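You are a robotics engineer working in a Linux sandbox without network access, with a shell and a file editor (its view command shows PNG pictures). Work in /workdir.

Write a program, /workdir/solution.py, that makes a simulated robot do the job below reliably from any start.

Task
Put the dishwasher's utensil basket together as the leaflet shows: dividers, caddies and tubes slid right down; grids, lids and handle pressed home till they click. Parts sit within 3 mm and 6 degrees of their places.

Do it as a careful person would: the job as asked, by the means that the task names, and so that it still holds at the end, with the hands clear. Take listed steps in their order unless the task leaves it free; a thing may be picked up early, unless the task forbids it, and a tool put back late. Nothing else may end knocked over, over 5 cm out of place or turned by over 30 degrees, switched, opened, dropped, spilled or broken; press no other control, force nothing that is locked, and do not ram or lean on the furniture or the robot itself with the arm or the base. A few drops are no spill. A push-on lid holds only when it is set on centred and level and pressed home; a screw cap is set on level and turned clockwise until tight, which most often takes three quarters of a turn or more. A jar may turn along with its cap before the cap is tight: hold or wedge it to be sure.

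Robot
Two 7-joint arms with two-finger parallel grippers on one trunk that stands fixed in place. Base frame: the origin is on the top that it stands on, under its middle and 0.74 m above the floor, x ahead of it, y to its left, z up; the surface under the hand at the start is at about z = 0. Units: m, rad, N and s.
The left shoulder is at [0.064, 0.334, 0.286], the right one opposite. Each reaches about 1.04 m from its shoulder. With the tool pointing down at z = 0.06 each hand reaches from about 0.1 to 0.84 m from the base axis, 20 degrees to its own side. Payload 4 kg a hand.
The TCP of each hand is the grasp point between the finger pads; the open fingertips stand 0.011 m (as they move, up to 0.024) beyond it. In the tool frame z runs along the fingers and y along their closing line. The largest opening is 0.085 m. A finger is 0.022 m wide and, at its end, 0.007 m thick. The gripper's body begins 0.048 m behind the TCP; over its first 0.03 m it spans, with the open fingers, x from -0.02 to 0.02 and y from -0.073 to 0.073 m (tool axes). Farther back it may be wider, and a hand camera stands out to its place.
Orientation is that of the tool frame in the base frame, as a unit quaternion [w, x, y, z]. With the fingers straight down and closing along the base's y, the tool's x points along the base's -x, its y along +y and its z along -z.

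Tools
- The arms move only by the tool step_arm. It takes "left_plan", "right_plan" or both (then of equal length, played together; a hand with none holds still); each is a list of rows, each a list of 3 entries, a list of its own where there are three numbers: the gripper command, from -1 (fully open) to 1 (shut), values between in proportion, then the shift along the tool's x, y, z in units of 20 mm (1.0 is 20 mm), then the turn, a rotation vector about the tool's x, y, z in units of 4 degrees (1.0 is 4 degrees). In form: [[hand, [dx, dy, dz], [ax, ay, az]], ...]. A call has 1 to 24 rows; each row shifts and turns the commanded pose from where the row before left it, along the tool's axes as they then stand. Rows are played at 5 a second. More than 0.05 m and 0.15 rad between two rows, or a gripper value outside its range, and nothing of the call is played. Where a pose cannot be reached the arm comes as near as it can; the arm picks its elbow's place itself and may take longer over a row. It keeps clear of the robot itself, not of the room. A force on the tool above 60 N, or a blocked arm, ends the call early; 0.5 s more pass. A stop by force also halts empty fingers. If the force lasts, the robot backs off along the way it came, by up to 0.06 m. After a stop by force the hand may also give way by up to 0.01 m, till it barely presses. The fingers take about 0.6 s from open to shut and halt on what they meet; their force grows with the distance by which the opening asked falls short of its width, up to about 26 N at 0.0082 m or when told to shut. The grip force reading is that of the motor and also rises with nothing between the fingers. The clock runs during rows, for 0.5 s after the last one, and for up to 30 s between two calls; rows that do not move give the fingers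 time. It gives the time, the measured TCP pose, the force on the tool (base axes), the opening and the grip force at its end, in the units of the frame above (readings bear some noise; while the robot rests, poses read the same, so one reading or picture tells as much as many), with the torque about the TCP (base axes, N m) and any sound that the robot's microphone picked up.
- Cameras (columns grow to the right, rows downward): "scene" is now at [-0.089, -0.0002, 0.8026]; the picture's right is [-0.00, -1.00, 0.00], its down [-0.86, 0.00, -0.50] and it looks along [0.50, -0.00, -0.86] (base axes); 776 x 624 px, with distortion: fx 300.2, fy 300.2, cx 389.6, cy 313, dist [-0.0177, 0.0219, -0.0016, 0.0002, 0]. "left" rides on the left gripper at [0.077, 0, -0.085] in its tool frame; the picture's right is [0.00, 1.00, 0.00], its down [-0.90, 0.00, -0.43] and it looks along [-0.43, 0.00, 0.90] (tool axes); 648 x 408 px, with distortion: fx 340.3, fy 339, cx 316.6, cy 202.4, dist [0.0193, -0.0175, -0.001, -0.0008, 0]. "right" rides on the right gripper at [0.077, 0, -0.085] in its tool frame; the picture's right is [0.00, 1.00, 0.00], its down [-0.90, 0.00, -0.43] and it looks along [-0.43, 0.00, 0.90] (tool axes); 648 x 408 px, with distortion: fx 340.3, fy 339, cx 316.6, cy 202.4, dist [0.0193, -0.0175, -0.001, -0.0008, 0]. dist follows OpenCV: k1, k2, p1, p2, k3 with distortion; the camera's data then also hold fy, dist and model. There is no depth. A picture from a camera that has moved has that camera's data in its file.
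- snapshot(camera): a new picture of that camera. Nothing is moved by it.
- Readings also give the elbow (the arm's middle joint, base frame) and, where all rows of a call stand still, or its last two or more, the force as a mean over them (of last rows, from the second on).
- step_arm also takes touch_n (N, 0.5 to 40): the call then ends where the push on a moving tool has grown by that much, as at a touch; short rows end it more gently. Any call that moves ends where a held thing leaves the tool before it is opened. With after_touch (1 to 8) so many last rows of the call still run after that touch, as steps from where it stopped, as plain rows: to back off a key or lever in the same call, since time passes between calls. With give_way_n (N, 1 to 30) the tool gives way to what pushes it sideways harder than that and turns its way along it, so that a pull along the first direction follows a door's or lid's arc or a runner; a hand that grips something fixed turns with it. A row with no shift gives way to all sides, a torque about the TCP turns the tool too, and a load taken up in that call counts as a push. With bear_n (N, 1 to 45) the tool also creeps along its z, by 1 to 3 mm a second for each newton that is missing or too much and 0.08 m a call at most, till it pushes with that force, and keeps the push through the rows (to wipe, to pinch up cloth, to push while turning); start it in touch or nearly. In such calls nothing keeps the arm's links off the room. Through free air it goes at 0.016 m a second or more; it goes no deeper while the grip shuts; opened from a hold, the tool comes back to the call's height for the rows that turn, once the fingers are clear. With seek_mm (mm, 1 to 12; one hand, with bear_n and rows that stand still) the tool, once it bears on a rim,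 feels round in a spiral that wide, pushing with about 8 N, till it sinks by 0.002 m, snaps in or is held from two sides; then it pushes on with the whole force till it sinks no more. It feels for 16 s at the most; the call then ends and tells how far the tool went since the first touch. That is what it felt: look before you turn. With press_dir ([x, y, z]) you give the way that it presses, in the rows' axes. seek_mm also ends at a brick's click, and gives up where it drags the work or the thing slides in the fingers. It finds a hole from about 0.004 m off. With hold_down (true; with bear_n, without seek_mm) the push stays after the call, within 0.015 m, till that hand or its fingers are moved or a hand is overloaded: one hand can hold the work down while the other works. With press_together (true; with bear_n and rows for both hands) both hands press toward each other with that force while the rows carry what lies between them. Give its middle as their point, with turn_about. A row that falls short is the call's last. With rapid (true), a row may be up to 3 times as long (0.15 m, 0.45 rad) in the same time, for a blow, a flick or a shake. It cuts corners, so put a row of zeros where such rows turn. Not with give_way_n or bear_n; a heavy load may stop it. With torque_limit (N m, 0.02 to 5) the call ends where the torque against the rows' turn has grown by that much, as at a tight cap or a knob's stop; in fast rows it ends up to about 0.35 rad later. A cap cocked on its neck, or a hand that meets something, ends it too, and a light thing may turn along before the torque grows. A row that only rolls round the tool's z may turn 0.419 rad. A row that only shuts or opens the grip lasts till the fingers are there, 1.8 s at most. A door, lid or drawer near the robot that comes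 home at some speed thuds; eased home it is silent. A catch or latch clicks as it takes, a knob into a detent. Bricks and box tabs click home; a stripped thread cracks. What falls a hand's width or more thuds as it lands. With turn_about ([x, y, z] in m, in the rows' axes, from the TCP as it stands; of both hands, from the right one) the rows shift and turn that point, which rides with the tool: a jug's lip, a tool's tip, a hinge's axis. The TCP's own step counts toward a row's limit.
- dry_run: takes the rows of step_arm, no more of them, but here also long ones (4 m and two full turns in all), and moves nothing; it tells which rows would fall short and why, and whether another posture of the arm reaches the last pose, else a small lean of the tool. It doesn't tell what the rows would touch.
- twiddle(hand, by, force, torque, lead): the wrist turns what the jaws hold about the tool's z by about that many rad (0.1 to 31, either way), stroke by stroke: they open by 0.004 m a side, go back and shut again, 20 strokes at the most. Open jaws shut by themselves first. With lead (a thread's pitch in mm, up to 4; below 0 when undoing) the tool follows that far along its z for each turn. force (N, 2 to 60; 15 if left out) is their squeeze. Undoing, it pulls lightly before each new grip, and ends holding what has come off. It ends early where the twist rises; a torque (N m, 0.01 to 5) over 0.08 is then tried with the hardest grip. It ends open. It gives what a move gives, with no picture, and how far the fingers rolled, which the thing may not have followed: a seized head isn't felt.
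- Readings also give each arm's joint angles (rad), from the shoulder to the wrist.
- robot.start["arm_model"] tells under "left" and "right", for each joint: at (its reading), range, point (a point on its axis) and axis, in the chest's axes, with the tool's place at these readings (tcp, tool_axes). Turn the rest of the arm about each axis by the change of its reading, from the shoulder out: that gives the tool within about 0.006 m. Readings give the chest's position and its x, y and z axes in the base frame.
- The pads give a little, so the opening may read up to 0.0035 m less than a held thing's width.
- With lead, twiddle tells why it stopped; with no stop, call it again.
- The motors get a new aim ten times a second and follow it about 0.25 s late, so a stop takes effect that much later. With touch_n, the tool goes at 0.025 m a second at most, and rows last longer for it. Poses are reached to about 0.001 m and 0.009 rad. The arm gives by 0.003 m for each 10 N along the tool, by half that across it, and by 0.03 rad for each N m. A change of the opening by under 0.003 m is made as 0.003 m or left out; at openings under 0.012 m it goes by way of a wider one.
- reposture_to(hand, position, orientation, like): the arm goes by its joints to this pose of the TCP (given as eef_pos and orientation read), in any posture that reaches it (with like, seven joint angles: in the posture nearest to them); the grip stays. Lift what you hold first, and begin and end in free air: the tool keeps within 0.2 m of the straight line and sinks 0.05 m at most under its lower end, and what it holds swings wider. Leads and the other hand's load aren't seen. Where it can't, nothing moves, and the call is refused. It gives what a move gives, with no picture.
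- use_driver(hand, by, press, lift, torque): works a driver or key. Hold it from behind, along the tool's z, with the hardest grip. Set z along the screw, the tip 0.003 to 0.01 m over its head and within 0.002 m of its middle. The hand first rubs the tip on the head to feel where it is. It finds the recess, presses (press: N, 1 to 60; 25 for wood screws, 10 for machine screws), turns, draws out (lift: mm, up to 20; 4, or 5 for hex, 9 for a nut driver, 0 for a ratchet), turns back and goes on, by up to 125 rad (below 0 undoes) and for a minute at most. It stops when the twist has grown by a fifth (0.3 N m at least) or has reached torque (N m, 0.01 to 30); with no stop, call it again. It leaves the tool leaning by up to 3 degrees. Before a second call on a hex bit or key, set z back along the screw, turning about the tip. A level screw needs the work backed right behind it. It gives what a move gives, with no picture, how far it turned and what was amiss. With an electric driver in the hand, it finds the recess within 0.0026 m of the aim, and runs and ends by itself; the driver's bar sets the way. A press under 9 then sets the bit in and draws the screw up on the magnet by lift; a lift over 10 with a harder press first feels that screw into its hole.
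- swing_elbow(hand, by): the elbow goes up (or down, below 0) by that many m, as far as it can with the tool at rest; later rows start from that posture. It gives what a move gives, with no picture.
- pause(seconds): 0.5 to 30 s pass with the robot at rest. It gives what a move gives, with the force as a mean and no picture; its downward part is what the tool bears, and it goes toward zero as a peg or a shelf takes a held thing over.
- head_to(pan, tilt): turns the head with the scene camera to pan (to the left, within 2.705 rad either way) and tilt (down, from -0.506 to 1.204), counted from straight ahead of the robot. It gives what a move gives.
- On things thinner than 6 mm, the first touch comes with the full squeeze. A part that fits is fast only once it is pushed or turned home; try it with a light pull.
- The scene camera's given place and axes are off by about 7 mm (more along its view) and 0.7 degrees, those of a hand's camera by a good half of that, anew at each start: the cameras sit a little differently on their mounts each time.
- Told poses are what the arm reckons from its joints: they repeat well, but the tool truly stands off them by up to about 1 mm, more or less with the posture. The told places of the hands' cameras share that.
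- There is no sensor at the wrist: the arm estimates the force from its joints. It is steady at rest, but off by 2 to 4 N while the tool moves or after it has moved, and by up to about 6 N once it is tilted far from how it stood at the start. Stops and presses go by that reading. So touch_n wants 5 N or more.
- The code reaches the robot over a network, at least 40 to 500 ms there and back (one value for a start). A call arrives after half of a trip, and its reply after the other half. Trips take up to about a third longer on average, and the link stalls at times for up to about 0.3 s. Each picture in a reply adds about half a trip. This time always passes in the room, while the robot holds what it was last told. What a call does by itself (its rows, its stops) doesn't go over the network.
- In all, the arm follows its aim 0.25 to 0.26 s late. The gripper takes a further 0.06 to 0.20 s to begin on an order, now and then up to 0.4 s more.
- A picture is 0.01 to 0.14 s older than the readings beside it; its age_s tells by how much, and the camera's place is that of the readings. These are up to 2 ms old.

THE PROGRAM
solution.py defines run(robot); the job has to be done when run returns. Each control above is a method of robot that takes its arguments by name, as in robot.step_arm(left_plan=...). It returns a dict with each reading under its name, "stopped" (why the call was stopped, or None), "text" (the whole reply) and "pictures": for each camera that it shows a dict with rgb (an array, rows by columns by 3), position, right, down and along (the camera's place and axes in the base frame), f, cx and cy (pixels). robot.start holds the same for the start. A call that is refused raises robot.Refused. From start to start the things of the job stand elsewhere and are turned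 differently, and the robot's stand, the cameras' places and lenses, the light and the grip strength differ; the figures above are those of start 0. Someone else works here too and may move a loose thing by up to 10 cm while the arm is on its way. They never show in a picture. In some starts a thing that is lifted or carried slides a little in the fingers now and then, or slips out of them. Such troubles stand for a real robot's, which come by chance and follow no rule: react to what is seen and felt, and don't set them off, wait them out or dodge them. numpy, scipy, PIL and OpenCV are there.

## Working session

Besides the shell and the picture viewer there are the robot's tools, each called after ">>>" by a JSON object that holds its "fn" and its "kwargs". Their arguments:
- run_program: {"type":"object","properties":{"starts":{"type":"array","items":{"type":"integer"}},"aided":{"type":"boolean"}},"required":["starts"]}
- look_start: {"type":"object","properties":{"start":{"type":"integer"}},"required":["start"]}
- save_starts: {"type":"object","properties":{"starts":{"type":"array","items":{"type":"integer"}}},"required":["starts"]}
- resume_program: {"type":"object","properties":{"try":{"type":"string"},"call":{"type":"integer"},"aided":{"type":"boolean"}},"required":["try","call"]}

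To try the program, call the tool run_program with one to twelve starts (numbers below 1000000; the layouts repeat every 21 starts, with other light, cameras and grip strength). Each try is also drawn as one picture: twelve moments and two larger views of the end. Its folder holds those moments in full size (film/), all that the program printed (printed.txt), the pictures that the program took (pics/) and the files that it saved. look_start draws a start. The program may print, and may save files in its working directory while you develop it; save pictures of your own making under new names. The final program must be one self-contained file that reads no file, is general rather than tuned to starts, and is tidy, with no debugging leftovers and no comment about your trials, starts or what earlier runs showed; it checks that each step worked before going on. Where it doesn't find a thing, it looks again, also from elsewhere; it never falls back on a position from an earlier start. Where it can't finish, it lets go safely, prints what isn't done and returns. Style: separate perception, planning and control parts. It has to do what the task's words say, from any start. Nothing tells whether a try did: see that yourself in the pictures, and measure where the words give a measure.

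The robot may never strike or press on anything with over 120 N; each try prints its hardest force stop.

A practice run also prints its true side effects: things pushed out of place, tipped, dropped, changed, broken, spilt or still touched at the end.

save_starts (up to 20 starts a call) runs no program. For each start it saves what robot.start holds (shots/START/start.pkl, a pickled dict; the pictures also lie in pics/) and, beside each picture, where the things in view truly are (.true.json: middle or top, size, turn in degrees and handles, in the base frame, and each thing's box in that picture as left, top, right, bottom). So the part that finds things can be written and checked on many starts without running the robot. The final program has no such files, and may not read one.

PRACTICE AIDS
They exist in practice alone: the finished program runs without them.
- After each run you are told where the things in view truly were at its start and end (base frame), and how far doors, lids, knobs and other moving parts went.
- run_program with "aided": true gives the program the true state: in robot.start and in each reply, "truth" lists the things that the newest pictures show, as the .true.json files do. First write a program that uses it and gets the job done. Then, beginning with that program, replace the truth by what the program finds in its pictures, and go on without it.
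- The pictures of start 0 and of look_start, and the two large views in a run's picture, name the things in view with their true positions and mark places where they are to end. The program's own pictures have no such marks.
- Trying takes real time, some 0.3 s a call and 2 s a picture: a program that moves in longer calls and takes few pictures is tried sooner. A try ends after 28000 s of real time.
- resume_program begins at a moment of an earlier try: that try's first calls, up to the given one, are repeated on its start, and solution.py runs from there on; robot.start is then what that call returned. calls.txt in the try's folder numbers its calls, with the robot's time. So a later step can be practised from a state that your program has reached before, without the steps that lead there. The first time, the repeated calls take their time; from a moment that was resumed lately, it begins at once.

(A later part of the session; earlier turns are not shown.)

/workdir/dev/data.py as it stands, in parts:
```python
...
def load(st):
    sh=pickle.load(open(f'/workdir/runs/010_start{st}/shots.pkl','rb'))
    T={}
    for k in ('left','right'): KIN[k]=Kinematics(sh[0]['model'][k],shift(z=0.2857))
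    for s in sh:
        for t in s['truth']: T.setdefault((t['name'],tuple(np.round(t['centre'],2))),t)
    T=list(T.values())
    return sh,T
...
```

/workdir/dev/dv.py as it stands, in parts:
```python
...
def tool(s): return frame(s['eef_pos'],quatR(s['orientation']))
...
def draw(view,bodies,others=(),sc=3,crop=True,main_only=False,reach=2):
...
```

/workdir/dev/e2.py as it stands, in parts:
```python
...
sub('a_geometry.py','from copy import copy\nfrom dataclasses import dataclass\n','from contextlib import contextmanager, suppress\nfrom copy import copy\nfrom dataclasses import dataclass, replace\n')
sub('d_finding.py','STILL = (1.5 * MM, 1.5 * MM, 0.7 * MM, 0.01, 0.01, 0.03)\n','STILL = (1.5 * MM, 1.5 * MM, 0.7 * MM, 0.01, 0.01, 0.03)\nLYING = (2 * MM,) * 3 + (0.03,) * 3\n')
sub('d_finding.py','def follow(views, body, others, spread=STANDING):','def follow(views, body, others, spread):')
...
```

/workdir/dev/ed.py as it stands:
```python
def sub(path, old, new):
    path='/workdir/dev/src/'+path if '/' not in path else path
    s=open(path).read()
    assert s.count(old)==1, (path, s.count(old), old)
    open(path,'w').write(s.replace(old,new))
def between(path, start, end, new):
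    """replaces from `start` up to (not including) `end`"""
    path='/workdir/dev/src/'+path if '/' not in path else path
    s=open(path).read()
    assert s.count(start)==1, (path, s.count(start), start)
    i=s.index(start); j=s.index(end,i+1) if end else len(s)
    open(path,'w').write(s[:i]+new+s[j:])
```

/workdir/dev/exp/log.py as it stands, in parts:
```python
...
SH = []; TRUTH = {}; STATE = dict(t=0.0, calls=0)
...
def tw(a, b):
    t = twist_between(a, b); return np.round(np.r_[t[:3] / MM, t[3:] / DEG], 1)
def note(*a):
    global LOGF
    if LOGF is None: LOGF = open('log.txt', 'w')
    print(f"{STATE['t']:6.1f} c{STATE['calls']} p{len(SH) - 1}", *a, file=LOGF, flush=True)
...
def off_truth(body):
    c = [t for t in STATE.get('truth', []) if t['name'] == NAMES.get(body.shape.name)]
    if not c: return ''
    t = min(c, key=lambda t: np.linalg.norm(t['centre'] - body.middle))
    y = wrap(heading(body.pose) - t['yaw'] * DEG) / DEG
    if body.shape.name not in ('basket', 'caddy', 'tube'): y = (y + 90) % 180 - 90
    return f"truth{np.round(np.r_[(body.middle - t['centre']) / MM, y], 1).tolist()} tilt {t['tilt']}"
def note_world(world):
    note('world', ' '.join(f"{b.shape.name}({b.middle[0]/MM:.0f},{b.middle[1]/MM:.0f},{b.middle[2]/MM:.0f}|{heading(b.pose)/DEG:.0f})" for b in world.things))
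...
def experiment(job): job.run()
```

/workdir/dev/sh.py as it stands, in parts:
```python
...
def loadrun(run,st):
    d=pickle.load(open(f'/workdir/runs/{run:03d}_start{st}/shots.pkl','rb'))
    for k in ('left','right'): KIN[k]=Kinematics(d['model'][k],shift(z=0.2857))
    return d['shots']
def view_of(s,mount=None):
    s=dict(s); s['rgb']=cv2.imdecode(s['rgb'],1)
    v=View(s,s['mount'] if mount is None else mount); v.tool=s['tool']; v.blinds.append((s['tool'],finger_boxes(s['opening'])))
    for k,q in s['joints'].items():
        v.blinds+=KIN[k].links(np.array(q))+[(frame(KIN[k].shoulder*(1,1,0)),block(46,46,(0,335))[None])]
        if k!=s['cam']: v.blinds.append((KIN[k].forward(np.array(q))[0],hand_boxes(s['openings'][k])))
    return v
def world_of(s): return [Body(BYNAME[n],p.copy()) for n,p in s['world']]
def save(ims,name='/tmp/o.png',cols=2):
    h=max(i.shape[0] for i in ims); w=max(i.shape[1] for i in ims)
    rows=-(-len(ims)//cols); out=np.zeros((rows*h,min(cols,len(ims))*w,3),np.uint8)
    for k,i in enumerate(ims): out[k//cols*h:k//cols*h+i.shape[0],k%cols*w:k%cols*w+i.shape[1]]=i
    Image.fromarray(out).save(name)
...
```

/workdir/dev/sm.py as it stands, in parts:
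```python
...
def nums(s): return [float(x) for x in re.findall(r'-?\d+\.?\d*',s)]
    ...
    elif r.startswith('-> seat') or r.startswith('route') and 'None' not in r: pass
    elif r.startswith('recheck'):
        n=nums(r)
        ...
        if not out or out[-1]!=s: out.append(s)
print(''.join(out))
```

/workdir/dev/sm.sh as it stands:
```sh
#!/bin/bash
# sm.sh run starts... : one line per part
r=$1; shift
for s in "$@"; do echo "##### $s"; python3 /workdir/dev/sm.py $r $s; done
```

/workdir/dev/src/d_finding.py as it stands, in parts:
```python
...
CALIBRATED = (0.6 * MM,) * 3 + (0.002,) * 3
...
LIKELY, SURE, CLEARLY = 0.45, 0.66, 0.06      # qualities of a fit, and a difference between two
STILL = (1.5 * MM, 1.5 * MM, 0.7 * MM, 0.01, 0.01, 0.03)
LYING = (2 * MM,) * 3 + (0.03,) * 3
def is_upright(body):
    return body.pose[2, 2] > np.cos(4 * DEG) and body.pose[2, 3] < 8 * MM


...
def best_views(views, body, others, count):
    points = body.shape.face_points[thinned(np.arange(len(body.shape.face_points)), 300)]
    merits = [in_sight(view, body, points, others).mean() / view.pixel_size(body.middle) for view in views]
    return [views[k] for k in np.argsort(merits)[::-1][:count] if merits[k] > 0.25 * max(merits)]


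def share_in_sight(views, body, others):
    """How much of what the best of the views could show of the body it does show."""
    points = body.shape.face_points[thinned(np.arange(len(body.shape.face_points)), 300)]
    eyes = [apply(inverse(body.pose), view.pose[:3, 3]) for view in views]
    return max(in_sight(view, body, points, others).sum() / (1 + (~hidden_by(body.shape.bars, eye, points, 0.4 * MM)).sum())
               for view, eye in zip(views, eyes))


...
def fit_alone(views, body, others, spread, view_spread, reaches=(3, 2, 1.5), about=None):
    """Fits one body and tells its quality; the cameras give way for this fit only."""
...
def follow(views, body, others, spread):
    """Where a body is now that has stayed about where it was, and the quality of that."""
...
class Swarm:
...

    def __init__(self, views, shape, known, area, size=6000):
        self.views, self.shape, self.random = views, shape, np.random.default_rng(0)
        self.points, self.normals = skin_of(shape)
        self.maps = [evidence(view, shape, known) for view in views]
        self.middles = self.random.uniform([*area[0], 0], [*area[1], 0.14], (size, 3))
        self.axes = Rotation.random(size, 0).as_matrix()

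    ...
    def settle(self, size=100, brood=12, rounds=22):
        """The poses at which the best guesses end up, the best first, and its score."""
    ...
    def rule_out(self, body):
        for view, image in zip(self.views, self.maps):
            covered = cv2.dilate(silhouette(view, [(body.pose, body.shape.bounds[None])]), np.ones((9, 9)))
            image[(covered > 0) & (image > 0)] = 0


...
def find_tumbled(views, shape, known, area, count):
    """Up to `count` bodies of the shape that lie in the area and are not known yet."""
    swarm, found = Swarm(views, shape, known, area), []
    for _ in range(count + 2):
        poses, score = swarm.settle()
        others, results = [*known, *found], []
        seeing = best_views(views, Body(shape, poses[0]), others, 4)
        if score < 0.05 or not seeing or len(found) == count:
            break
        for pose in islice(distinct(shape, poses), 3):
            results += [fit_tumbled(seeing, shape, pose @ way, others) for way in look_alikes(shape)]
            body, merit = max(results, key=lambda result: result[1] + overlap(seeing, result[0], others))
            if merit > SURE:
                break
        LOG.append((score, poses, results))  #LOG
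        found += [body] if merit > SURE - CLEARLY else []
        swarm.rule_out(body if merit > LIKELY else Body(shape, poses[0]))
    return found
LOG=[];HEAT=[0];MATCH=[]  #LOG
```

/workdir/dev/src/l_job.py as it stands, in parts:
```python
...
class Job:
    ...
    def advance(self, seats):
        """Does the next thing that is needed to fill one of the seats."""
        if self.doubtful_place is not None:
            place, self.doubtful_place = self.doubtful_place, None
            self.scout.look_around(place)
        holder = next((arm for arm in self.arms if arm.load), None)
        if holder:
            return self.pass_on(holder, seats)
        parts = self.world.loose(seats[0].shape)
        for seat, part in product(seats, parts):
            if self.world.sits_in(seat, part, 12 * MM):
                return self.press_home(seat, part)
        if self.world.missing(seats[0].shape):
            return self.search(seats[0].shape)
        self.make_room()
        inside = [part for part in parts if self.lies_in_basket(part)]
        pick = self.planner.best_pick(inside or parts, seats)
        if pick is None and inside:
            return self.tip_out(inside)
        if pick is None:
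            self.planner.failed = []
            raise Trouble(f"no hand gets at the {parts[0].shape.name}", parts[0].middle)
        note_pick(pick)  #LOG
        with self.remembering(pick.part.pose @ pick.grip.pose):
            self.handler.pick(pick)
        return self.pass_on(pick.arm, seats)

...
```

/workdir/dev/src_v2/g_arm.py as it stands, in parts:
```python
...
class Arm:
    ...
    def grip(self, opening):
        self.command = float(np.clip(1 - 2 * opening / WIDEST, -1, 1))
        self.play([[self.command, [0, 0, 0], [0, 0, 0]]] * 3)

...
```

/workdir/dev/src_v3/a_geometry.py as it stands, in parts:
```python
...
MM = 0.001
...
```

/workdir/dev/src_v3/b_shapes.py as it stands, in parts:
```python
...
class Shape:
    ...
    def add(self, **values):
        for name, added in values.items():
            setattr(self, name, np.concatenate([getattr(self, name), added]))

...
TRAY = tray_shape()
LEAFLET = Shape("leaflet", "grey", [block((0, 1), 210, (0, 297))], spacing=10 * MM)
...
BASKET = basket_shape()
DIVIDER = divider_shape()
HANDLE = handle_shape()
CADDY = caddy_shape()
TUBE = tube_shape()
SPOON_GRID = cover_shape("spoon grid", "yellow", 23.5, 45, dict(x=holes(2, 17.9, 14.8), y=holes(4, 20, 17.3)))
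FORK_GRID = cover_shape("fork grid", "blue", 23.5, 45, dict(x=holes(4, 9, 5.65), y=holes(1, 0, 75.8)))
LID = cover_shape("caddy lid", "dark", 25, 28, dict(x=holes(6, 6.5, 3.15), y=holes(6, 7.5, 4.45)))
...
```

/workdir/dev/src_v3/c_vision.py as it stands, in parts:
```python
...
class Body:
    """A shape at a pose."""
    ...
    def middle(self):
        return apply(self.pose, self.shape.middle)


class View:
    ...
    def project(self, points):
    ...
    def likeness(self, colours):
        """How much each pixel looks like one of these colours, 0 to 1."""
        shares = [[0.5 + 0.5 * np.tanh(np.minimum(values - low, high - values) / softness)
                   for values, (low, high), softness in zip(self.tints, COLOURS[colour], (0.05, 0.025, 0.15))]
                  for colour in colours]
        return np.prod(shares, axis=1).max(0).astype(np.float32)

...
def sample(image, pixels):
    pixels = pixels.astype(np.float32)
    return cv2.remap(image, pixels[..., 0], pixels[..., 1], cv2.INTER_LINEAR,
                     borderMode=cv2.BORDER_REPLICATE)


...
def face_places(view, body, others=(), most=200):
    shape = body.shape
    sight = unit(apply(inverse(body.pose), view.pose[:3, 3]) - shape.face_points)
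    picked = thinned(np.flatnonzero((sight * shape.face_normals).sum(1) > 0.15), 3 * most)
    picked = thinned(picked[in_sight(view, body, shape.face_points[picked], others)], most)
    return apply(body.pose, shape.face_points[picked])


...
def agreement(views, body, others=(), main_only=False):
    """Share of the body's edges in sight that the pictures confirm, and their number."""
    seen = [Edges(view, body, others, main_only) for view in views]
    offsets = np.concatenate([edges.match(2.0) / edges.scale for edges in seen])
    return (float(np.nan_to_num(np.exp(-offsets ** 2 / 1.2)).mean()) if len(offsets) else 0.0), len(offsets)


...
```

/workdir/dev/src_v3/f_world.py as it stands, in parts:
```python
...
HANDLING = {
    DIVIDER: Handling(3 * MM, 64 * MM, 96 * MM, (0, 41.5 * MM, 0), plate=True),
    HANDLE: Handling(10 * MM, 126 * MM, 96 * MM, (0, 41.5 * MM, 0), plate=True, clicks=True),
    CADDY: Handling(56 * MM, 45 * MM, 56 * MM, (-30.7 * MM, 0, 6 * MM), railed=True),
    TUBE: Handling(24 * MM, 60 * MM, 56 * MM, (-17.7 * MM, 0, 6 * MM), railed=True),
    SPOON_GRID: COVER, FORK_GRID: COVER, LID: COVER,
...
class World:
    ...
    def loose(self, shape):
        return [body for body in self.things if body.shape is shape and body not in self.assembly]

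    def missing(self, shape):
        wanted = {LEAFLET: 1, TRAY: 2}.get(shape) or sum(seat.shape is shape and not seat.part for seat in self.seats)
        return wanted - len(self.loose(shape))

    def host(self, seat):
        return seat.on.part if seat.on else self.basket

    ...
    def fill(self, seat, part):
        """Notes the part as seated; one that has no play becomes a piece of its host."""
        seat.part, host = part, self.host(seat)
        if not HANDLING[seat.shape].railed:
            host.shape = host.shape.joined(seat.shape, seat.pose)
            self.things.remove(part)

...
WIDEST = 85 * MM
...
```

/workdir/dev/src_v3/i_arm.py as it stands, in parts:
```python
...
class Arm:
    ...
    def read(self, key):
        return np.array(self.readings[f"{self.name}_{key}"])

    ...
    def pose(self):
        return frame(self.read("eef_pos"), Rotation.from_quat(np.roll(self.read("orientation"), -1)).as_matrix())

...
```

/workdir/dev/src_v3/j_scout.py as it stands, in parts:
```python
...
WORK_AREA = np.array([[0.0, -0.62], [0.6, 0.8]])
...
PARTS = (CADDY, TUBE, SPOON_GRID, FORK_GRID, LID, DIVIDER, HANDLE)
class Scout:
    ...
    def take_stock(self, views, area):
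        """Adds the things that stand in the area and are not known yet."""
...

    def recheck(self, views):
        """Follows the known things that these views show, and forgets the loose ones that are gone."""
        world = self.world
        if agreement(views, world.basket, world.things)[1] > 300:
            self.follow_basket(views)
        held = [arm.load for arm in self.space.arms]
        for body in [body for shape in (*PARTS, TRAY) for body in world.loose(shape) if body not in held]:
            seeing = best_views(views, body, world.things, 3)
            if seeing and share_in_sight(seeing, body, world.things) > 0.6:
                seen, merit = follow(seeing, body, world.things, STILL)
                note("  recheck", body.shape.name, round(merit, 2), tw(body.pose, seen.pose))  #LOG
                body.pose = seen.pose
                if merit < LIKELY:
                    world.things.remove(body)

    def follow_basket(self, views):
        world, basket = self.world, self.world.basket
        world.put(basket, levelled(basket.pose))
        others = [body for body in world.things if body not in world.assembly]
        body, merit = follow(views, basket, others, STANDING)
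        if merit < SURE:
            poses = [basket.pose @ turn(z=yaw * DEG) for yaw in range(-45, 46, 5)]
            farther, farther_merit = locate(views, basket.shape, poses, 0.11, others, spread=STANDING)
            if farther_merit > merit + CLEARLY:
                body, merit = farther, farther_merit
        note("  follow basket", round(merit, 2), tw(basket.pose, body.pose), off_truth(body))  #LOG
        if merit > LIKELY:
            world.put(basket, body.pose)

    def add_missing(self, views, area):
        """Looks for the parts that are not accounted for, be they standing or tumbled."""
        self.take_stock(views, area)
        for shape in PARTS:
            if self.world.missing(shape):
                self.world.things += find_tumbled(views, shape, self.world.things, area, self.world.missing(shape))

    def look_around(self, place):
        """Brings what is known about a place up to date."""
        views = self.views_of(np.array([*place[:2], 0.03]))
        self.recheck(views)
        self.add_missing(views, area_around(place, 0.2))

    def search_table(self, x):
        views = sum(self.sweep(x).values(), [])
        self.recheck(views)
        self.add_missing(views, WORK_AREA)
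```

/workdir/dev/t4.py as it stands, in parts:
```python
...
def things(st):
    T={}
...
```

View /tmp/o.png

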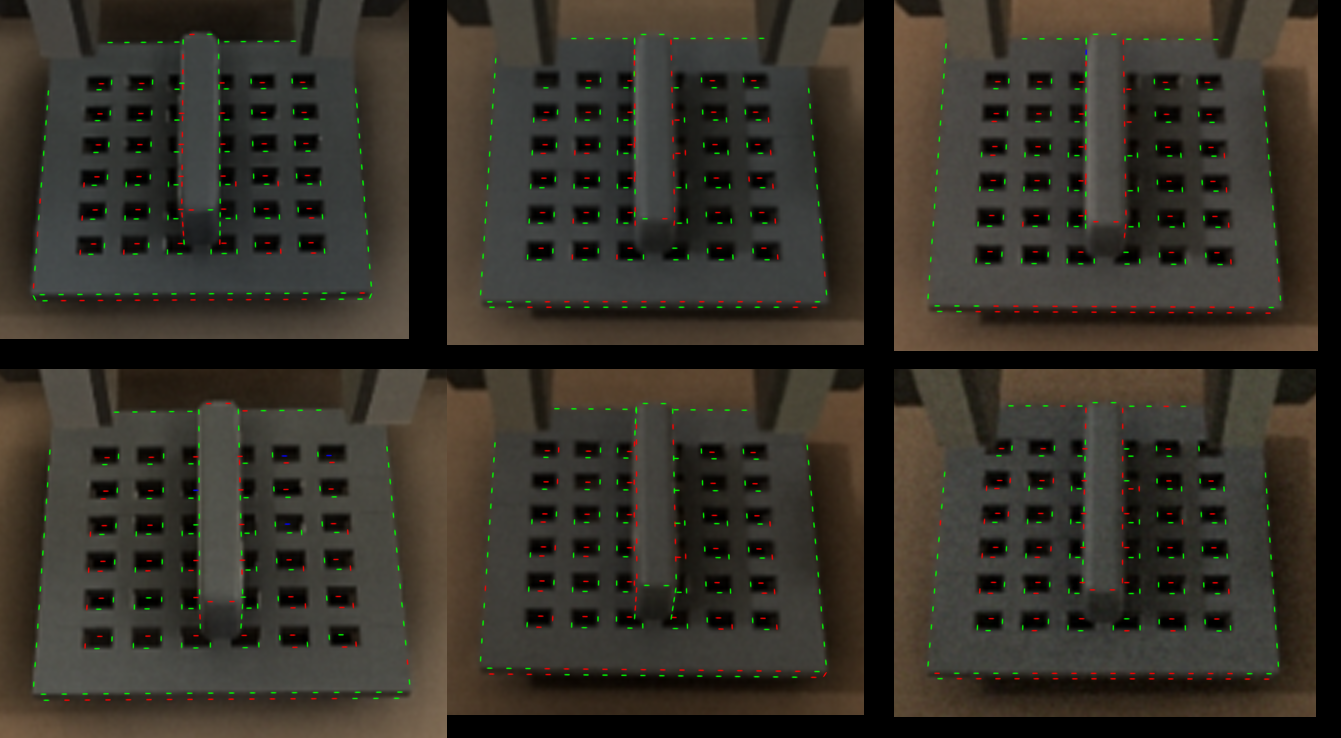

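```bash
cd /workdir/dev; python3 - <<'E'
from ed import *
sub('d_finding.py','''    def __init__(self, views, shape, known, area, size=6000):
''','''    def __init__(self, views, shape, known, area):
        size = int(40000 * np.prod(area[1] - area[0]))
''')
sub('d_finding.py','''    for _ in range(count + 2):
        poses, score = swarm.settle()
        others, results = [*known, *found], []
        seeing = best_views(views, Body(shape, poses[0]), others, 4)
        if score < 0.05 or not seeing or len(found) == count:
            break
''','''    for _ in range(count + 3):
        poses, score = swarm.settle()
        others, results = [*known, *found], []
        seeing = best_views(views, Body(shape, poses[0]), others, 4)
        if score < 0.08 or not seeing:
            break
''')
sub('d_finding.py','''        found += [body] if merit > SURE - CLEARLY else []
        swarm.rule_out(body if merit > LIKELY else Body(shape, poses[0]))
''','''        note("  tumbled", shape.name, round(score, 2), round(merit, 2), np.round(body.middle, 3), round(np.degrees(np.arccos(body.pose[2, 2]))), off_truth(body))  #LOG
        found += [body] if merit > LIKELY else []
        if len(found) == count:
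            break
        swarm.rule_out(body if merit > LIKELY else Body(shape, poses[0]))
''')
sub('d_finding.py','LOG=[];HEAT=[0];MATCH=[]  #LOG','LOG=[];HEAT=[0];MATCH=[];note=off_truth=lambda *a: None  #LOG')
between('j_scout.py','    def recheck(','    def follow_basket(','''    def recheck(self, views):
        """Follows the known things that these views show; forgets those that are gone or have to be found anew."""
        world = self.world
        if agreement(views, world.basket, world.things)[1] > 300:
            self.follow_basket(views)
        held = [arm.load for arm in self.space.arms]
        for body in [body for shape in (*PARTS, TRAY) for body in world.loose(shape) if body not in held]:
            seeing = best_views(views, body, world.things, 3)
            if seeing and share_in_sight(seeing, body, world.things) > 0.6:
                seen, merit = follow(seeing, body, world.things, STILL if is_upright(body) else LYING)
                note("  recheck", body.shape.name, round(merit, 2), tw(body.pose, seen.pose))  #LOG
                if merit > (LIKELY if is_upright(body) else SURE):
                    body.pose = seen.pose
                elif body.shape is not TRAY:
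                    world.things.remove(body)

''')
between('j_scout.py','    def add_missing(','    def look_around(','''    def add_missing(self, views, area):
        """Looks for the parts that are not accounted for, however they may lie."""
        for shape in PARTS:
            if self.world.missing(shape):
                self.world.things += find_tumbled(views, shape, self.world.things, area, self.world.missing(shape))
        note_world(self.world)  #LOG

''')
sub('j_scout.py','''        self.add_missing(views, WORK_AREA)
''','''        self.add_missing(views, WORK_AREA)
        self.take_stock(views, WORK_AREA)
''')
sub('l_job.py','''        if self.world.missing(seats[0].shape):
''','''        if self.world.missing(seats[0].shape) and (self.searches < 3 or not parts):
''')
E
cat > exp/inject.py <<'E'
PROB = dict(default=0.5)
_call = Arm.call
INJ = dict(load=None, left=-1, done=set())
def _inject(self, control, **arguments):
    if self.load is not None and self.load.shape.name != 'basket':
        if 'rng' not in INJ: INJ['rng'] = np.random.default_rng(int(STATE['job'].world.basket.middle[0] * 1e3) + SEED)
        if INJ['load'] is not self.load:
            INJ['load'] = self.load; key = sum(s.part is not None for s in STATE['job'].world.seats)
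            INJ['left'] = INJ['rng'].integers(1, 11) if key not in INJ['done'] and INJ['rng'].uniform() < PROB.get(self.load.shape.name, PROB['default']) else -1
            INJ['done'].add(key)
        INJ['left'] -= 1
        if INJ['left'] == 0:
            row = lambda c: {f'{self.name}_plan': [[c, [0, 0, 0], [0, 0, 0]]] * 3}
            self.robot.step_arm(**row(float(np.clip(1 - 2 * (self.grip.width + 8 * MM) / WIDEST, -1, 1)))); self.robot.step_arm(**row(self.command))
            STATE['calls'] += 2
            note('INJECT', self.load.shape.name, np.round(self.load.middle, 3))
            control, arguments = 'pause', dict(seconds=0.5); self.aim = self.pose
    return _call(self, control, **arguments)
Arm.call = _inject
SEED = 0
E
cat > exp/resume.py <<'E'
def restore(robot, run, st, k):
    d = pickle.load(open(f'/workdir/runs/{run:03d}_start{st}/shots.pkl', 'rb')); s = d['shots'][k]
    start = dict(robot.start); start['arm_model'] = d['model']
    start.update(robot.pause(seconds=0.5)); robot.start = start
    job = STATE['job'] = Job(robot); w = job.world
    by = {x.name: x for x in (BASKET, DIVIDER, HANDLE, CADDY, TUBE, SPOON_GRID, FORK_GRID, LID, TRAY, LEAFLET)}
    w.things = [Body(by[n], p.copy()) for n, p in s['world']]; w.basket = w.things[0]
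    for seat, f in zip(w.seats, s['seats']):
        if f and HANDLING[seat.shape].railed:
            seat.part = min([b for b in w.things if b.shape.name == seat.shape.name], key=lambda b: np.linalg.norm(b.pose[:3, 3] - (w.basket.pose @ seat.pose)[:3, 3]))
        elif f:
            p = Body(seat.shape, w.host(seat).pose @ seat.pose); w.things.append(p); w.fill(seat, p)
    for arm in job.arms:
        arm.mount = [x['mount'] for x in d['shots'] if x['cam'] == arm.name][-1]
        arm.command = float(np.clip(1 - 2 * arm.opening / WIDEST, -1, 1))
    job.space.unknown = []; job.scout.first_look = lambda: None
    job.scout.azimuth = s.get('azimuth', 0)
    return job
def run(robot):
    np.set_printoptions(suppress=True, linewidth=200)
    try:
        RES = eval(open('/workdir/dev/resume.txt').read())
        job = restore(robot, *RES[:3])
        if len(RES) > 3: job.doubtful_place = np.array(RES[3])
        if 'INJ' in globals(): INJ['done'].add(sum(s.part is not None for s in job.world.seats))
        experiment(job)
    except Exception:
        note(traceback.format_exc()); print(traceback.format_exc()[-400:])
    finally:
        pickle.dump(dict(shots=SH, model=robot.start['arm_model']), open('shots.pkl', 'wb'))
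E
python3 - <<'E'
s=open('/workdir/dev/sm.py').read()
s=s.replace("""    elif r.startswith('recheck'):""","""    elif r.startswith('follow basket') and nums(r)[0]>0.6 and max(map(abs,nums(r)[1:7]))<3: pass
    elif r.startswith('recheck tray'): pass
    elif r.startswith('recheck'):""")
open('/workdir/dev/sm.py','w').write(s)
E
python3 build.py exp/log.py exp/inject.py; head -3 ../runs/015_start3/calls.txt | cut -c1-200; sed -n '67,69p' ../runs/015_start3/calls.txt | cut -c1-150
```

```text
2679 lines
1 1.2 s pause
2 1.4 s snapshot
3 2.7 s pause
67 205.4 s snapshot
68 207.3 s step_arm
69 208.3 s step_arm
```

>>> {"fn": "run_program", "kwargs": {"starts": [1,2,5,9], "aided": true}}

```text
start 1: the program ran to its end; ended at 1234 s after 651 calls; force stops 0; side effects: none; picture: runs/017_start1/film.png
truly, at the start (base frame, m): utensil basket middle [0.448, 0.058, 0.05], turned -92.0 degrees; basket divider middle [0.4, 0.475, 0.052], turned -90.0 degrees; side caddy middle [0.277, 0.484, 0.039], turned -168.0 degrees; chopstick tube middle [0.456, -0.19, 0.044], turned -180.0 degrees; basket divider middle [0.4, 0.4, 0.052], turned -90.0 degrees; side caddy middle [0.246, 0.329, 0.039], turned 176.0 degrees; chopstick tube middle [0.456, -0.27, 0.044], turned -180.0 degrees; caddy lid middle [0.36, -0.23, 0.017], turned -90.0 degrees; fork grid middle [0.245, -0.152, 0.017], turned -90.0 degrees; spoon grid middle [0.148, -0.248, 0.013], turned 175.0 degrees; caddy lid middle [0.36, -0.308, 0.017], turned -90.0 degrees; fork grid middle [0.245, -0.308, 0.017], turned -90.0 degrees; spoon grid middle [0.37, -0.152, 0.017], turned -90.0 degrees; basket handle middle [0.4, 0.324, 0.082], turned -90.0 degrees; utensil basket leaflet middle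 [0.626, 0.105, 0.133], turned -87.0 degrees; grid tray middle [0.34, -0.23, 0.006], turned -90.0 degrees
truly, at the end (base frame, m): utensil basket middle [0.446, 0.059, 0.05], turned -92.0 degrees; basket divider middle [0.451, 0.111, 0.052], turned 88.0 degrees; side caddy middle [0.446, -0.072, 0.035], turned -91.0 degrees; chopstick tube middle [0.388, 0.009, 0.04], turned 178.0 degrees; basket divider middle [0.448, 0.007, 0.052], turned -92.0 degrees; side caddy middle [0.453, 0.19, 0.035], turned 88.0 degrees; chopstick tube middle [0.39, 0.113, 0.04], turned 178.0 degrees; caddy lid middle [0.446, -0.075, 0.075], turned 89.0 degrees; fork grid middle [0.448, -0.019, 0.105], turned -92.0 degrees; spoon grid middle [0.45, 0.085, 0.105], turned -92.0 degrees; caddy lid middle [0.453, 0.194, 0.075], turned -92.0 degrees; fork grid middle [0.452, 0.137, 0.105], turned -91.0 degrees; spoon grid middle [0.449, 0.033, 0.105], turned -92.0 degrees; basket handle middle [0.45, 0.059, 0.082], turned 88.0 degrees; checked napkin middle [0.13, -0.569, 0.017], its own corners [[0.077, -0.566, 0.025], [0.139, -0.657, 0.003], [0.106, -0.611, 0.032], [0.07, -0.458, 0.003]], 19% lying open; divider tray middle [0.34, 0.4, 0.012], turned -90.0 degrees
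The basket is put together.

start 2: the program ran to its end; ended at 1404 s after 704 calls; force stops 0; side effects: none; picture: runs/017_start2/film.png
truly, at the start (base frame, m): utensil basket middle [0.416, 0.052, 0.05], turned 66.0 degrees; basket divider middle [0.424, 0.438, 0.052], turned -91.0 degrees; chopstick tube middle [0.456, -0.19, 0.044], turned -180.0 degrees; basket divider middle [0.423, 0.363, 0.052], turned -91.0 degrees; side caddy middle [0.274, 0.31, 0.039], turned -1.0 degrees; chopstick tube middle [0.456, -0.27, 0.044], turned -180.0 degrees; caddy lid middle [0.36, -0.23, 0.017], turned -90.0 degrees; fork grid middle [0.186, -0.162, 0.017], turned 79.0 degrees; spoon grid middle [0.245, -0.23, 0.017], turned -90.0 degrees; caddy lid middle [0.36, -0.308, 0.017], turned -90.0 degrees; fork grid middle [0.245, -0.308, 0.017], turned -90.0 degrees; spoon grid middle [0.37, -0.152, 0.017], turned -90.0 degrees; basket handle middle [0.422, 0.287, 0.082], turned -91.0 degrees; utensil basket leaflet middle [0.64, 0.085, 0.133], turned -90.0 degrees; grid tray middle [0.34, -0.23, 0.006], turned -90.0 degrees
truly, at the end (base frame, m): utensil basket middle [0.42, 0.057, 0.05], turned 67.0 degrees; basket divider middle [0.397, 0.01, 0.052], turned -113.0 degrees; side caddy middle [0.469, 0.179, 0.035], turned 66.0 degrees; chopstick tube middle [0.496, 0.046, 0.012], turned -7.0 degrees; basket divider middle [0.438, 0.107, 0.052], turned -113.0 degrees; side caddy middle [0.365, -0.061, 0.035], turned -115.0 degrees; chopstick tube middle [0.242, 0.031, 0.04], turned 1.0 degrees; caddy lid middle [0.47, 0.183, 0.075], turned 66.0 degrees; fork grid middle [0.386, -0.013, 0.105], turned -113.0 degrees; spoon grid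 middle [0.407, 0.035, 0.105], turned 67.0 degrees; caddy lid middle [0.363, -0.065, 0.075], turned -115.0 degrees; fork grid middle [0.447, 0.131, 0.105], turned 67.0 degrees; spoon grid middle [0.427, 0.083, 0.105], turned 67.0 degrees; basket handle middle [0.422, 0.285, 0.082], turned -91.0 degrees; checked napkin middle [0.13, -0.569, 0.017], its own corners [[0.077, -0.566, 0.025], [0.139, -0.657, 0.003], [0.106, -0.611, 0.032], [0.07, -0.458, 0.003]], 19% lying open; divider tray middle [0.363, 0.362, 0.012], turned -91.0 degrees
Stopped: a tube could not be put in
Not done: tube, tube, handle

start 5: the program ran to its end; ended at 2194 s after 878 calls; force stops 0; side effects: none; picture: runs/017_start5/film.png
truly, at the start (base frame, m): utensil basket middle [0.436, 0.136, 0.05], turned -82.0 degrees; basket divider middle [0.398, 0.47, 0.052], turned -93.0 degrees; side caddy middle [0.256, 0.45, 0.039], turned 50.0 degrees; chopstick tube middle [0.456, -0.19, 0.044], turned -180.0 degrees; basket divider middle [0.394, 0.395, 0.052], turned -93.0 degrees; side caddy middle [0.247, 0.364, 0.039], turned -85.0 degrees; chopstick tube middle [0.456, -0.27, 0.044], turned -180.0 degrees; caddy lid middle [0.36, -0.23, 0.017], turned -90.0 degrees; fork grid middle [0.143, -0.153, 0.013], turned 164.0 degrees; spoon grid middle [0.245, -0.23, 0.017], turned -90.0 degrees; caddy lid middle [0.36, -0.308, 0.017], turned -90.0 degrees; fork grid middle [0.245, -0.308, 0.017], turned -90.0 degrees; spoon grid middle [0.37, -0.152, 0.017], turned -90.0 degrees; basket handle middle [0.389, 0.319, 0.082], turned -93.0 degrees; grid tray middle [0.34, -0.23, 0.006], turned -90.0 degrees; utensil basket leaflet middle [0.612, 0.052, 0.133], turned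 -90.0 degrees
truly, at the end (base frame, m): utensil basket middle [0.422, 0.1, 0.05], turned -83.0 degrees; basket divider middle [0.433, 0.048, 0.052], turned 97.0 degrees; side caddy middle [0.444, -0.029, 0.035], turned -82.0 degrees; chopstick tube middle [0.371, 0.04, 0.04], turned -173.0 degrees; basket divider middle [0.419, 0.152, 0.052], turned -83.0 degrees; side caddy middle [0.407, 0.23, 0.035], turned 100.0 degrees; chopstick tube middle [0.358, 0.144, 0.04], turned -172.0 degrees; caddy lid middle [0.407, 0.234, 0.075], turned 100.0 degrees; fork grid middle [0.416, 0.178, 0.105], turned -83.0 degrees; spoon grid middle [0.423, 0.126, 0.105], turned -83.0 degrees; caddy lid middle [0.444, -0.033, 0.075], turned -82.0 degrees; fork grid middle [0.436, 0.023, 0.105], turned -83.0 degrees; spoon grid middle [0.429, 0.075, 0.105], turned 98.0 degrees; basket handle middle [0.389, 0.319, 0.082], turned -93.0 degrees; checked napkin middle [0.13, -0.569, 0.017], its own corners [[0.077, -0.566, 0.025], [0.139, -0.657, 0.003], [0.106, -0.611, 0.032], [0.07, -0.458, 0.003]], 19% lying open; divider tray middle [0.334, 0.399, 0.012], turned -93.0 degrees
Stopped: a tube could not be put in
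Not done: tube, handle

start 9: the program ran to its end; ended at 122 s after 50 calls; force stops 0; side effects: none; picture: runs/017_start9/film.png
truly, at the start (base frame, m): utensil basket middle [0.438, 0.193, 0.05], turned 87.0 degrees; basket divider middle [0.4, 0.525, 0.052], turned -90.0 degrees; side caddy middle [0.291, 0.517, 0.039], turned -23.0 degrees; chopstick tube middle [0.456, -0.14, 0.044], turned -180.0 degrees; basket divider middle [0.4, 0.45, 0.052], turned -90.0 degrees; side caddy middle [0.301, 0.417, 0.039], turned 130.0 degrees; chopstick tube middle [0.456, -0.22, 0.044], turned -180.0 degrees; caddy lid middle [0.36, -0.18, 0.017], turned -90.0 degrees; fork grid middle [0.245, -0.102, 0.017], turned -90.0 degrees; spoon grid middle [0.245, -0.18, 0.017], turned -90.0 degrees; caddy lid middle [0.36, -0.258, 0.017], turned -90.0 degrees; fork grid middle [0.245, -0.258, 0.017], turned -90.0 degrees; spoon grid middle [0.37, -0.102, 0.017], turned -90.0 degrees; basket handle middle [0.4, 0.374, 0.082], turned -90.0 degrees; utensil basket leaflet middle [0.625, 0.153, 0.133], turned -87.0 degrees; grid tray middle [0.34, -0.18, 0.006], turned -90.0 degrees
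truly, at the end (base frame, m): utensil basket middle [0.438, 0.193, 0.05], turned 87.0 degrees; basket divider middle [0.4, 0.525, 0.052], turned -90.0 degrees; side caddy middle [0.291, 0.517, 0.039], turned -23.0 degrees; chopstick tube middle [0.456, -0.14, 0.044], turned -180.0 degrees; basket divider middle [0.4, 0.45, 0.052], turned -90.0 degrees; side caddy middle [0.301, 0.417, 0.039], turned 130.0 degrees; chopstick tube middle [0.456, -0.22, 0.044], turned -180.0 degrees; caddy lid middle [0.36, -0.18, 0.017], turned -90.0 degrees; fork grid middle [0.245, -0.102, 0.017], turned -90.0 degrees; spoon grid middle [0.245, -0.18, 0.017], turned -90.0 degrees; caddy lid middle [0.36, -0.258, 0.017], turned -90.0 degrees; fork grid middle [0.245, -0.258, 0.017], turned -90.0 degrees; spoon grid middle [0.37, -0.102, 0.017], turned -90.0 degrees; basket handle middle [0.4, 0.374, 0.082], turned -90.0 degrees; checked napkin middle [0.13, -0.519, 0.017], its own corners [[0.077, -0.516, 0.025], [0.139, -0.607, 0.003], [0.106, -0.561, 0.032], [0.07, -0.408, 0.003]], 19% lying open; divider tray middle [0.34, 0.45, 0.012], turned -90.0 degrees
Stopped: the right camera doesn't make out the basket
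Not done: divider, divider, spoon grid, spoon grid, fork grid, fork grid, caddy, caddy, caddy lid, caddy lid, tube, tube, handle
```

```bash
cd /workdir/dev; ./sm.sh 17 9 1 2 | cut -c1-900
```

```text
##### 9
 mount right 2 False mount right 2 False mount right 2 False <cpu 5@p15>
##### 1

c55 p17 divider l:....... ok
c114 p34 divider l L1:... ok
c151 p43 spoon grid r L1:... <INJECT spoon grid [0.451 0.032 0.109]@p50> down3.5 <short right step_arm [ 0.2 0.4 3.7 -0.5 -0.3 -0. ] [ 0.73 0.7 -0.04 1.44 0.04 1. 0.76]@p50> click ok
c197 p52 spoon grid l L13:.... click ok
c246 p63 fork grid r L1:.. click ok
c284 p70 fork grid l:.... click ok
c332 p81 caddy l:... ok
c375 p90 caddy r PINCH57: <-> STOPOVER [0.27 0.03 0. ] 0 0.0@p91> <INJECT caddy [0.267 0.03 0.035]@p92>
c399 p92 caddy l:... ok
c439 p101 caddy lid r L1:.. click ok
c481 p108 caddy lid r L12:.... click ok
c531 p119 tube r:... ok
c568 p128 tube r:... ok
c605 p137 handle l L1:... click ok <cpu 121@p146>
##### 2

c56 p17 divider l:... ok
c94 p26 divider l:... ok
c133 p35 spoon grid r:... click ok
c177 p44 spoon grid l:... click ok
c220 p53 fork grid r L12:.. click ok
c258 p60 fork grid l:... click ok
c301 p69 caddy l:... ok
c339 p78 caddy r:... ok
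c381 p87 caddy lid r:... click ok
c425 p96 caddy lid r L13: see0.57[0,0,0,0,0,0,0,0,0,0]... <short right step_arm [ 0. 0.1 3.8 -0. -0.2 -0. ] [ 0.85 0.83 0.01 1.31 -0.14 0.77 -2.76]@p103> click ok
c472 p105 tube r L1:. <INJECT tube [0.493 0.078 0.101]@p108> <TROUBLE the tube slipped out of the fingers@p108> <tumbled tube 0.57 0.75 [0.493 0.044 0.012] 91 truth[0.4, -1.0, 0.1, 0.2] tilt 90@p112>
c509 p112 tube r:... down22.8 down22.8 down22.8... down22.8 down22.8 down22.8... down22.7 down22.7 down22.7... down22.5 down22.3 down22.7... down22.8 down22.6 down22.8... down22.4 down22.6 down22.6.... <short right step_arm [ 0.8 -0.7 4. -0.1 0.3 -0.1] [ 0.67 0.84 -0.16 1.13 0.11 1.18 1.95]@p157> down54.6... down22.6 down22.6 down22.6 <TROUBLE the tube doesn't go in@p163> <recheck tube 0.72 [ 3.7 0.8 -0.4 0.7 4.6 -0.8]> <-> STOPOVER [0.24 0.03 0. ] 0 0.0@p167> <route right None@p167> <TROUBLE the right arm finds no way to its goal@p167> <-> STOPOVER [0.24 0.03 0. ] 0 0.0@p167> <route right None@p167> <TROUBLE the right arm finds no way to its goal@p167> <-> STOPOVER [0.24 0.03 0. ] 0 0.0@p167> <route right None@p167> <TROUBLE the right arm finds no way to its goal@p167> <-> STOPOVER [0.24 0.03 0. ] 0 0.0@p167> <route right None@p167> <TROUBLE the right arm finds no way to its goal@p167> 
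```

```bash
cd /workdir/dev; python3 - <<'E'
s=open('/workdir/dev/sm.py').read()
s=s.replace("print(''.join(out))","""txt=''.join(out)
txt=re.sub(r'(.{25,400}?)\\1+',r'\\1 (repeated)',txt)
print(txt.replace('the ','').replace('truth','T'))""")
s=s.replace("    elif r.startswith('recheck tray'): pass","    elif r.startswith('recheck tray') or r.startswith('short') and max(map(abs,nums(r)[:6]))<4.5: pass")
open('/workdir/dev/sm.py','w').write(s)
E
./sm.sh 17 2 | tail -n +12 | cut -c600-1500; ./sm.sh 17 5 | cut -c1-1100
```

```text
##### 5
 <slide basket left [-15. -35. 0. 0. 0. 0.]@p16> <slid 0.75 [ 0.9 -0.5 0.1 -0. 0. -0.4]@p18>
c66 p18 divider l: see0.52[0,0,0,0,0,0,1,1,0,0].... ok
c115 p30 divider l L1: see0.48[0,-1,0,0,0,1,1,0,1,0] see0.53[0,0,0,0,0,1,1,1,1,0] <TROUBLE divider isn't where it was@p32>
c139 p36 divider l:... ok
c177 p45 spoon grid r:.. <INJECT spoon grid [0.431 0.079 0.118]@p50> <TROUBLE spoon grid slipped out of fingers@p50> <follow basket 0.59 [-0.3 0.2 -0.1 0. 0. 0.2] T[0.3, -0.1, -0.1, -0.1] tilt 0@p54> <recheck tube 0.51 [-0.5 0.6 -0.6 -0.1 0. 0.3]> <tumbled spoon grid 1.59 0.7 [0.43 0.078 0.107] 0 T[0.7, 0.8, 0.6, 0.2] tilt 0@p54> click ok
c244 p58 spoon grid l: <INJECT spoon grid [ 0.246 -0.229 0.148]@p59> <TROUBLE spoon grid slipped out of fingers@p59> <tumbled spoon grid 0.98 0.77 [ 0.247 -0.229 0.02 ] 0 T[0.9, 1.5, 2.7, -0.2] tilt 0@p63>
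c270 p63 spoon grid l:... click ok
c312 p72 fork grid l L2:... click ok
c355 p81 fork grid l L13:... <INJECT fork grid [0.416 0.179 0.119]@p88> down13.1 HELD@p90[-3,0,12,0,0,0].. click ok
c417 p96 caddy l L12:... ok
c458 p105 caddy l PINCH10 L20: <-> STOPOVER [0.24 0.03 0. ] 135 0.0@p106>
c482 p107 caddy l:.... ok
c524 p118 caddy lid r L2:... click ok
c570 p127 caddy lid r L13:... click ok
c618 p136 tube r L1:..... seat[0.55,-0.7,0.5,-0.3,0.5,1.3,-0.2]
c667 p149 tube r L1:.. <INJECT tube [0.357 0.142 0.101]@p154> <TROUBLE tube slipped out of fingers@p154> <tumbled tube 0.22 0.62 [0.359 0.142 0.039] 1 T[1.4, -1.7, -1.3, -30.0] tilt 0@p158> <TROUBLE no hand gets at tube (repeated)@p162> <TROUBLE no hand gets at tube@p166> <TROUBLE no hand gets at tube@p170> <TROUBLE no hand gets at tube@p174> <TROUBLE no hand gets at tube@p178> <TROUBLE no hand gets at tube@p182> <TROUBLE no hand gets at tube@p186> <TROUBLE no hand gets at tube@p190> <TROUBLE no hand gets at tube@p194> <TROUBLE no hand gets at tube@p198> <TROUBLE no hand gets at tube@p202> <TROUBLE no hand gets at tube@p206> <TROUBLE no hand gets at tube@p210> <TROUBLE no hand gets at tube@p214> <cpu 237@p214>
```

```bash
cd /workdir/dev; cat > w3.py <<'E'
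from w1 import *
ims=[]
sh=loadrun(17,5)
for k in (19,31,32):
    v=view_of(sh[k]); W=world_of(sh[k]); b=min([b for b in W if b.shape is DIVIDER],key=lambda b:np.linalg.norm(b.middle[:2]-view_of(sh[min(k,31)]).tool[:2,3]))
    q=fit_alone([v],b,W,STILL,CALIBRATED); pl=face_places(v,b,W)
    print(q,agreement([v],b,W),len(pl),sample(v.likeness(('white',)),v.project(pl)[None])[0].mean(), [np.quantile(sample(t,v.project(pl)[None])[0],[.1,.5,.9]).round(2).tolist() for t in v.tints])
    ims.append(draw(v,[b],W,sc=2))
ims.append(np.ascontiguousarray(view_of(loadrun(17,2)[110]).rgb[::-1,::-1]))
save(ims,cols=4)
E
python3 w3.py
```

```text
0.5301683444860857 (0.5741272769763016, 183) 44 0.96145445 [[-0.05, -0.03, 0.0], [-0.02, -0.01, -0.01], [4.85, 5.07, 5.09]]
0.4733734040857162 (0.5241726485207696, 183) 45 0.8929285 [[-0.05, 0.0, 0.07], [-0.04, -0.02, 0.01], [4.69, 4.93, 5.21]]
0.5316324687898001 (0.5594175358262394, 375) 200 0.75079376 [[-0.03, -0.01, 0.18], [-0.02, 0.0, 0.02], [3.83, 4.67, 4.8]]
```

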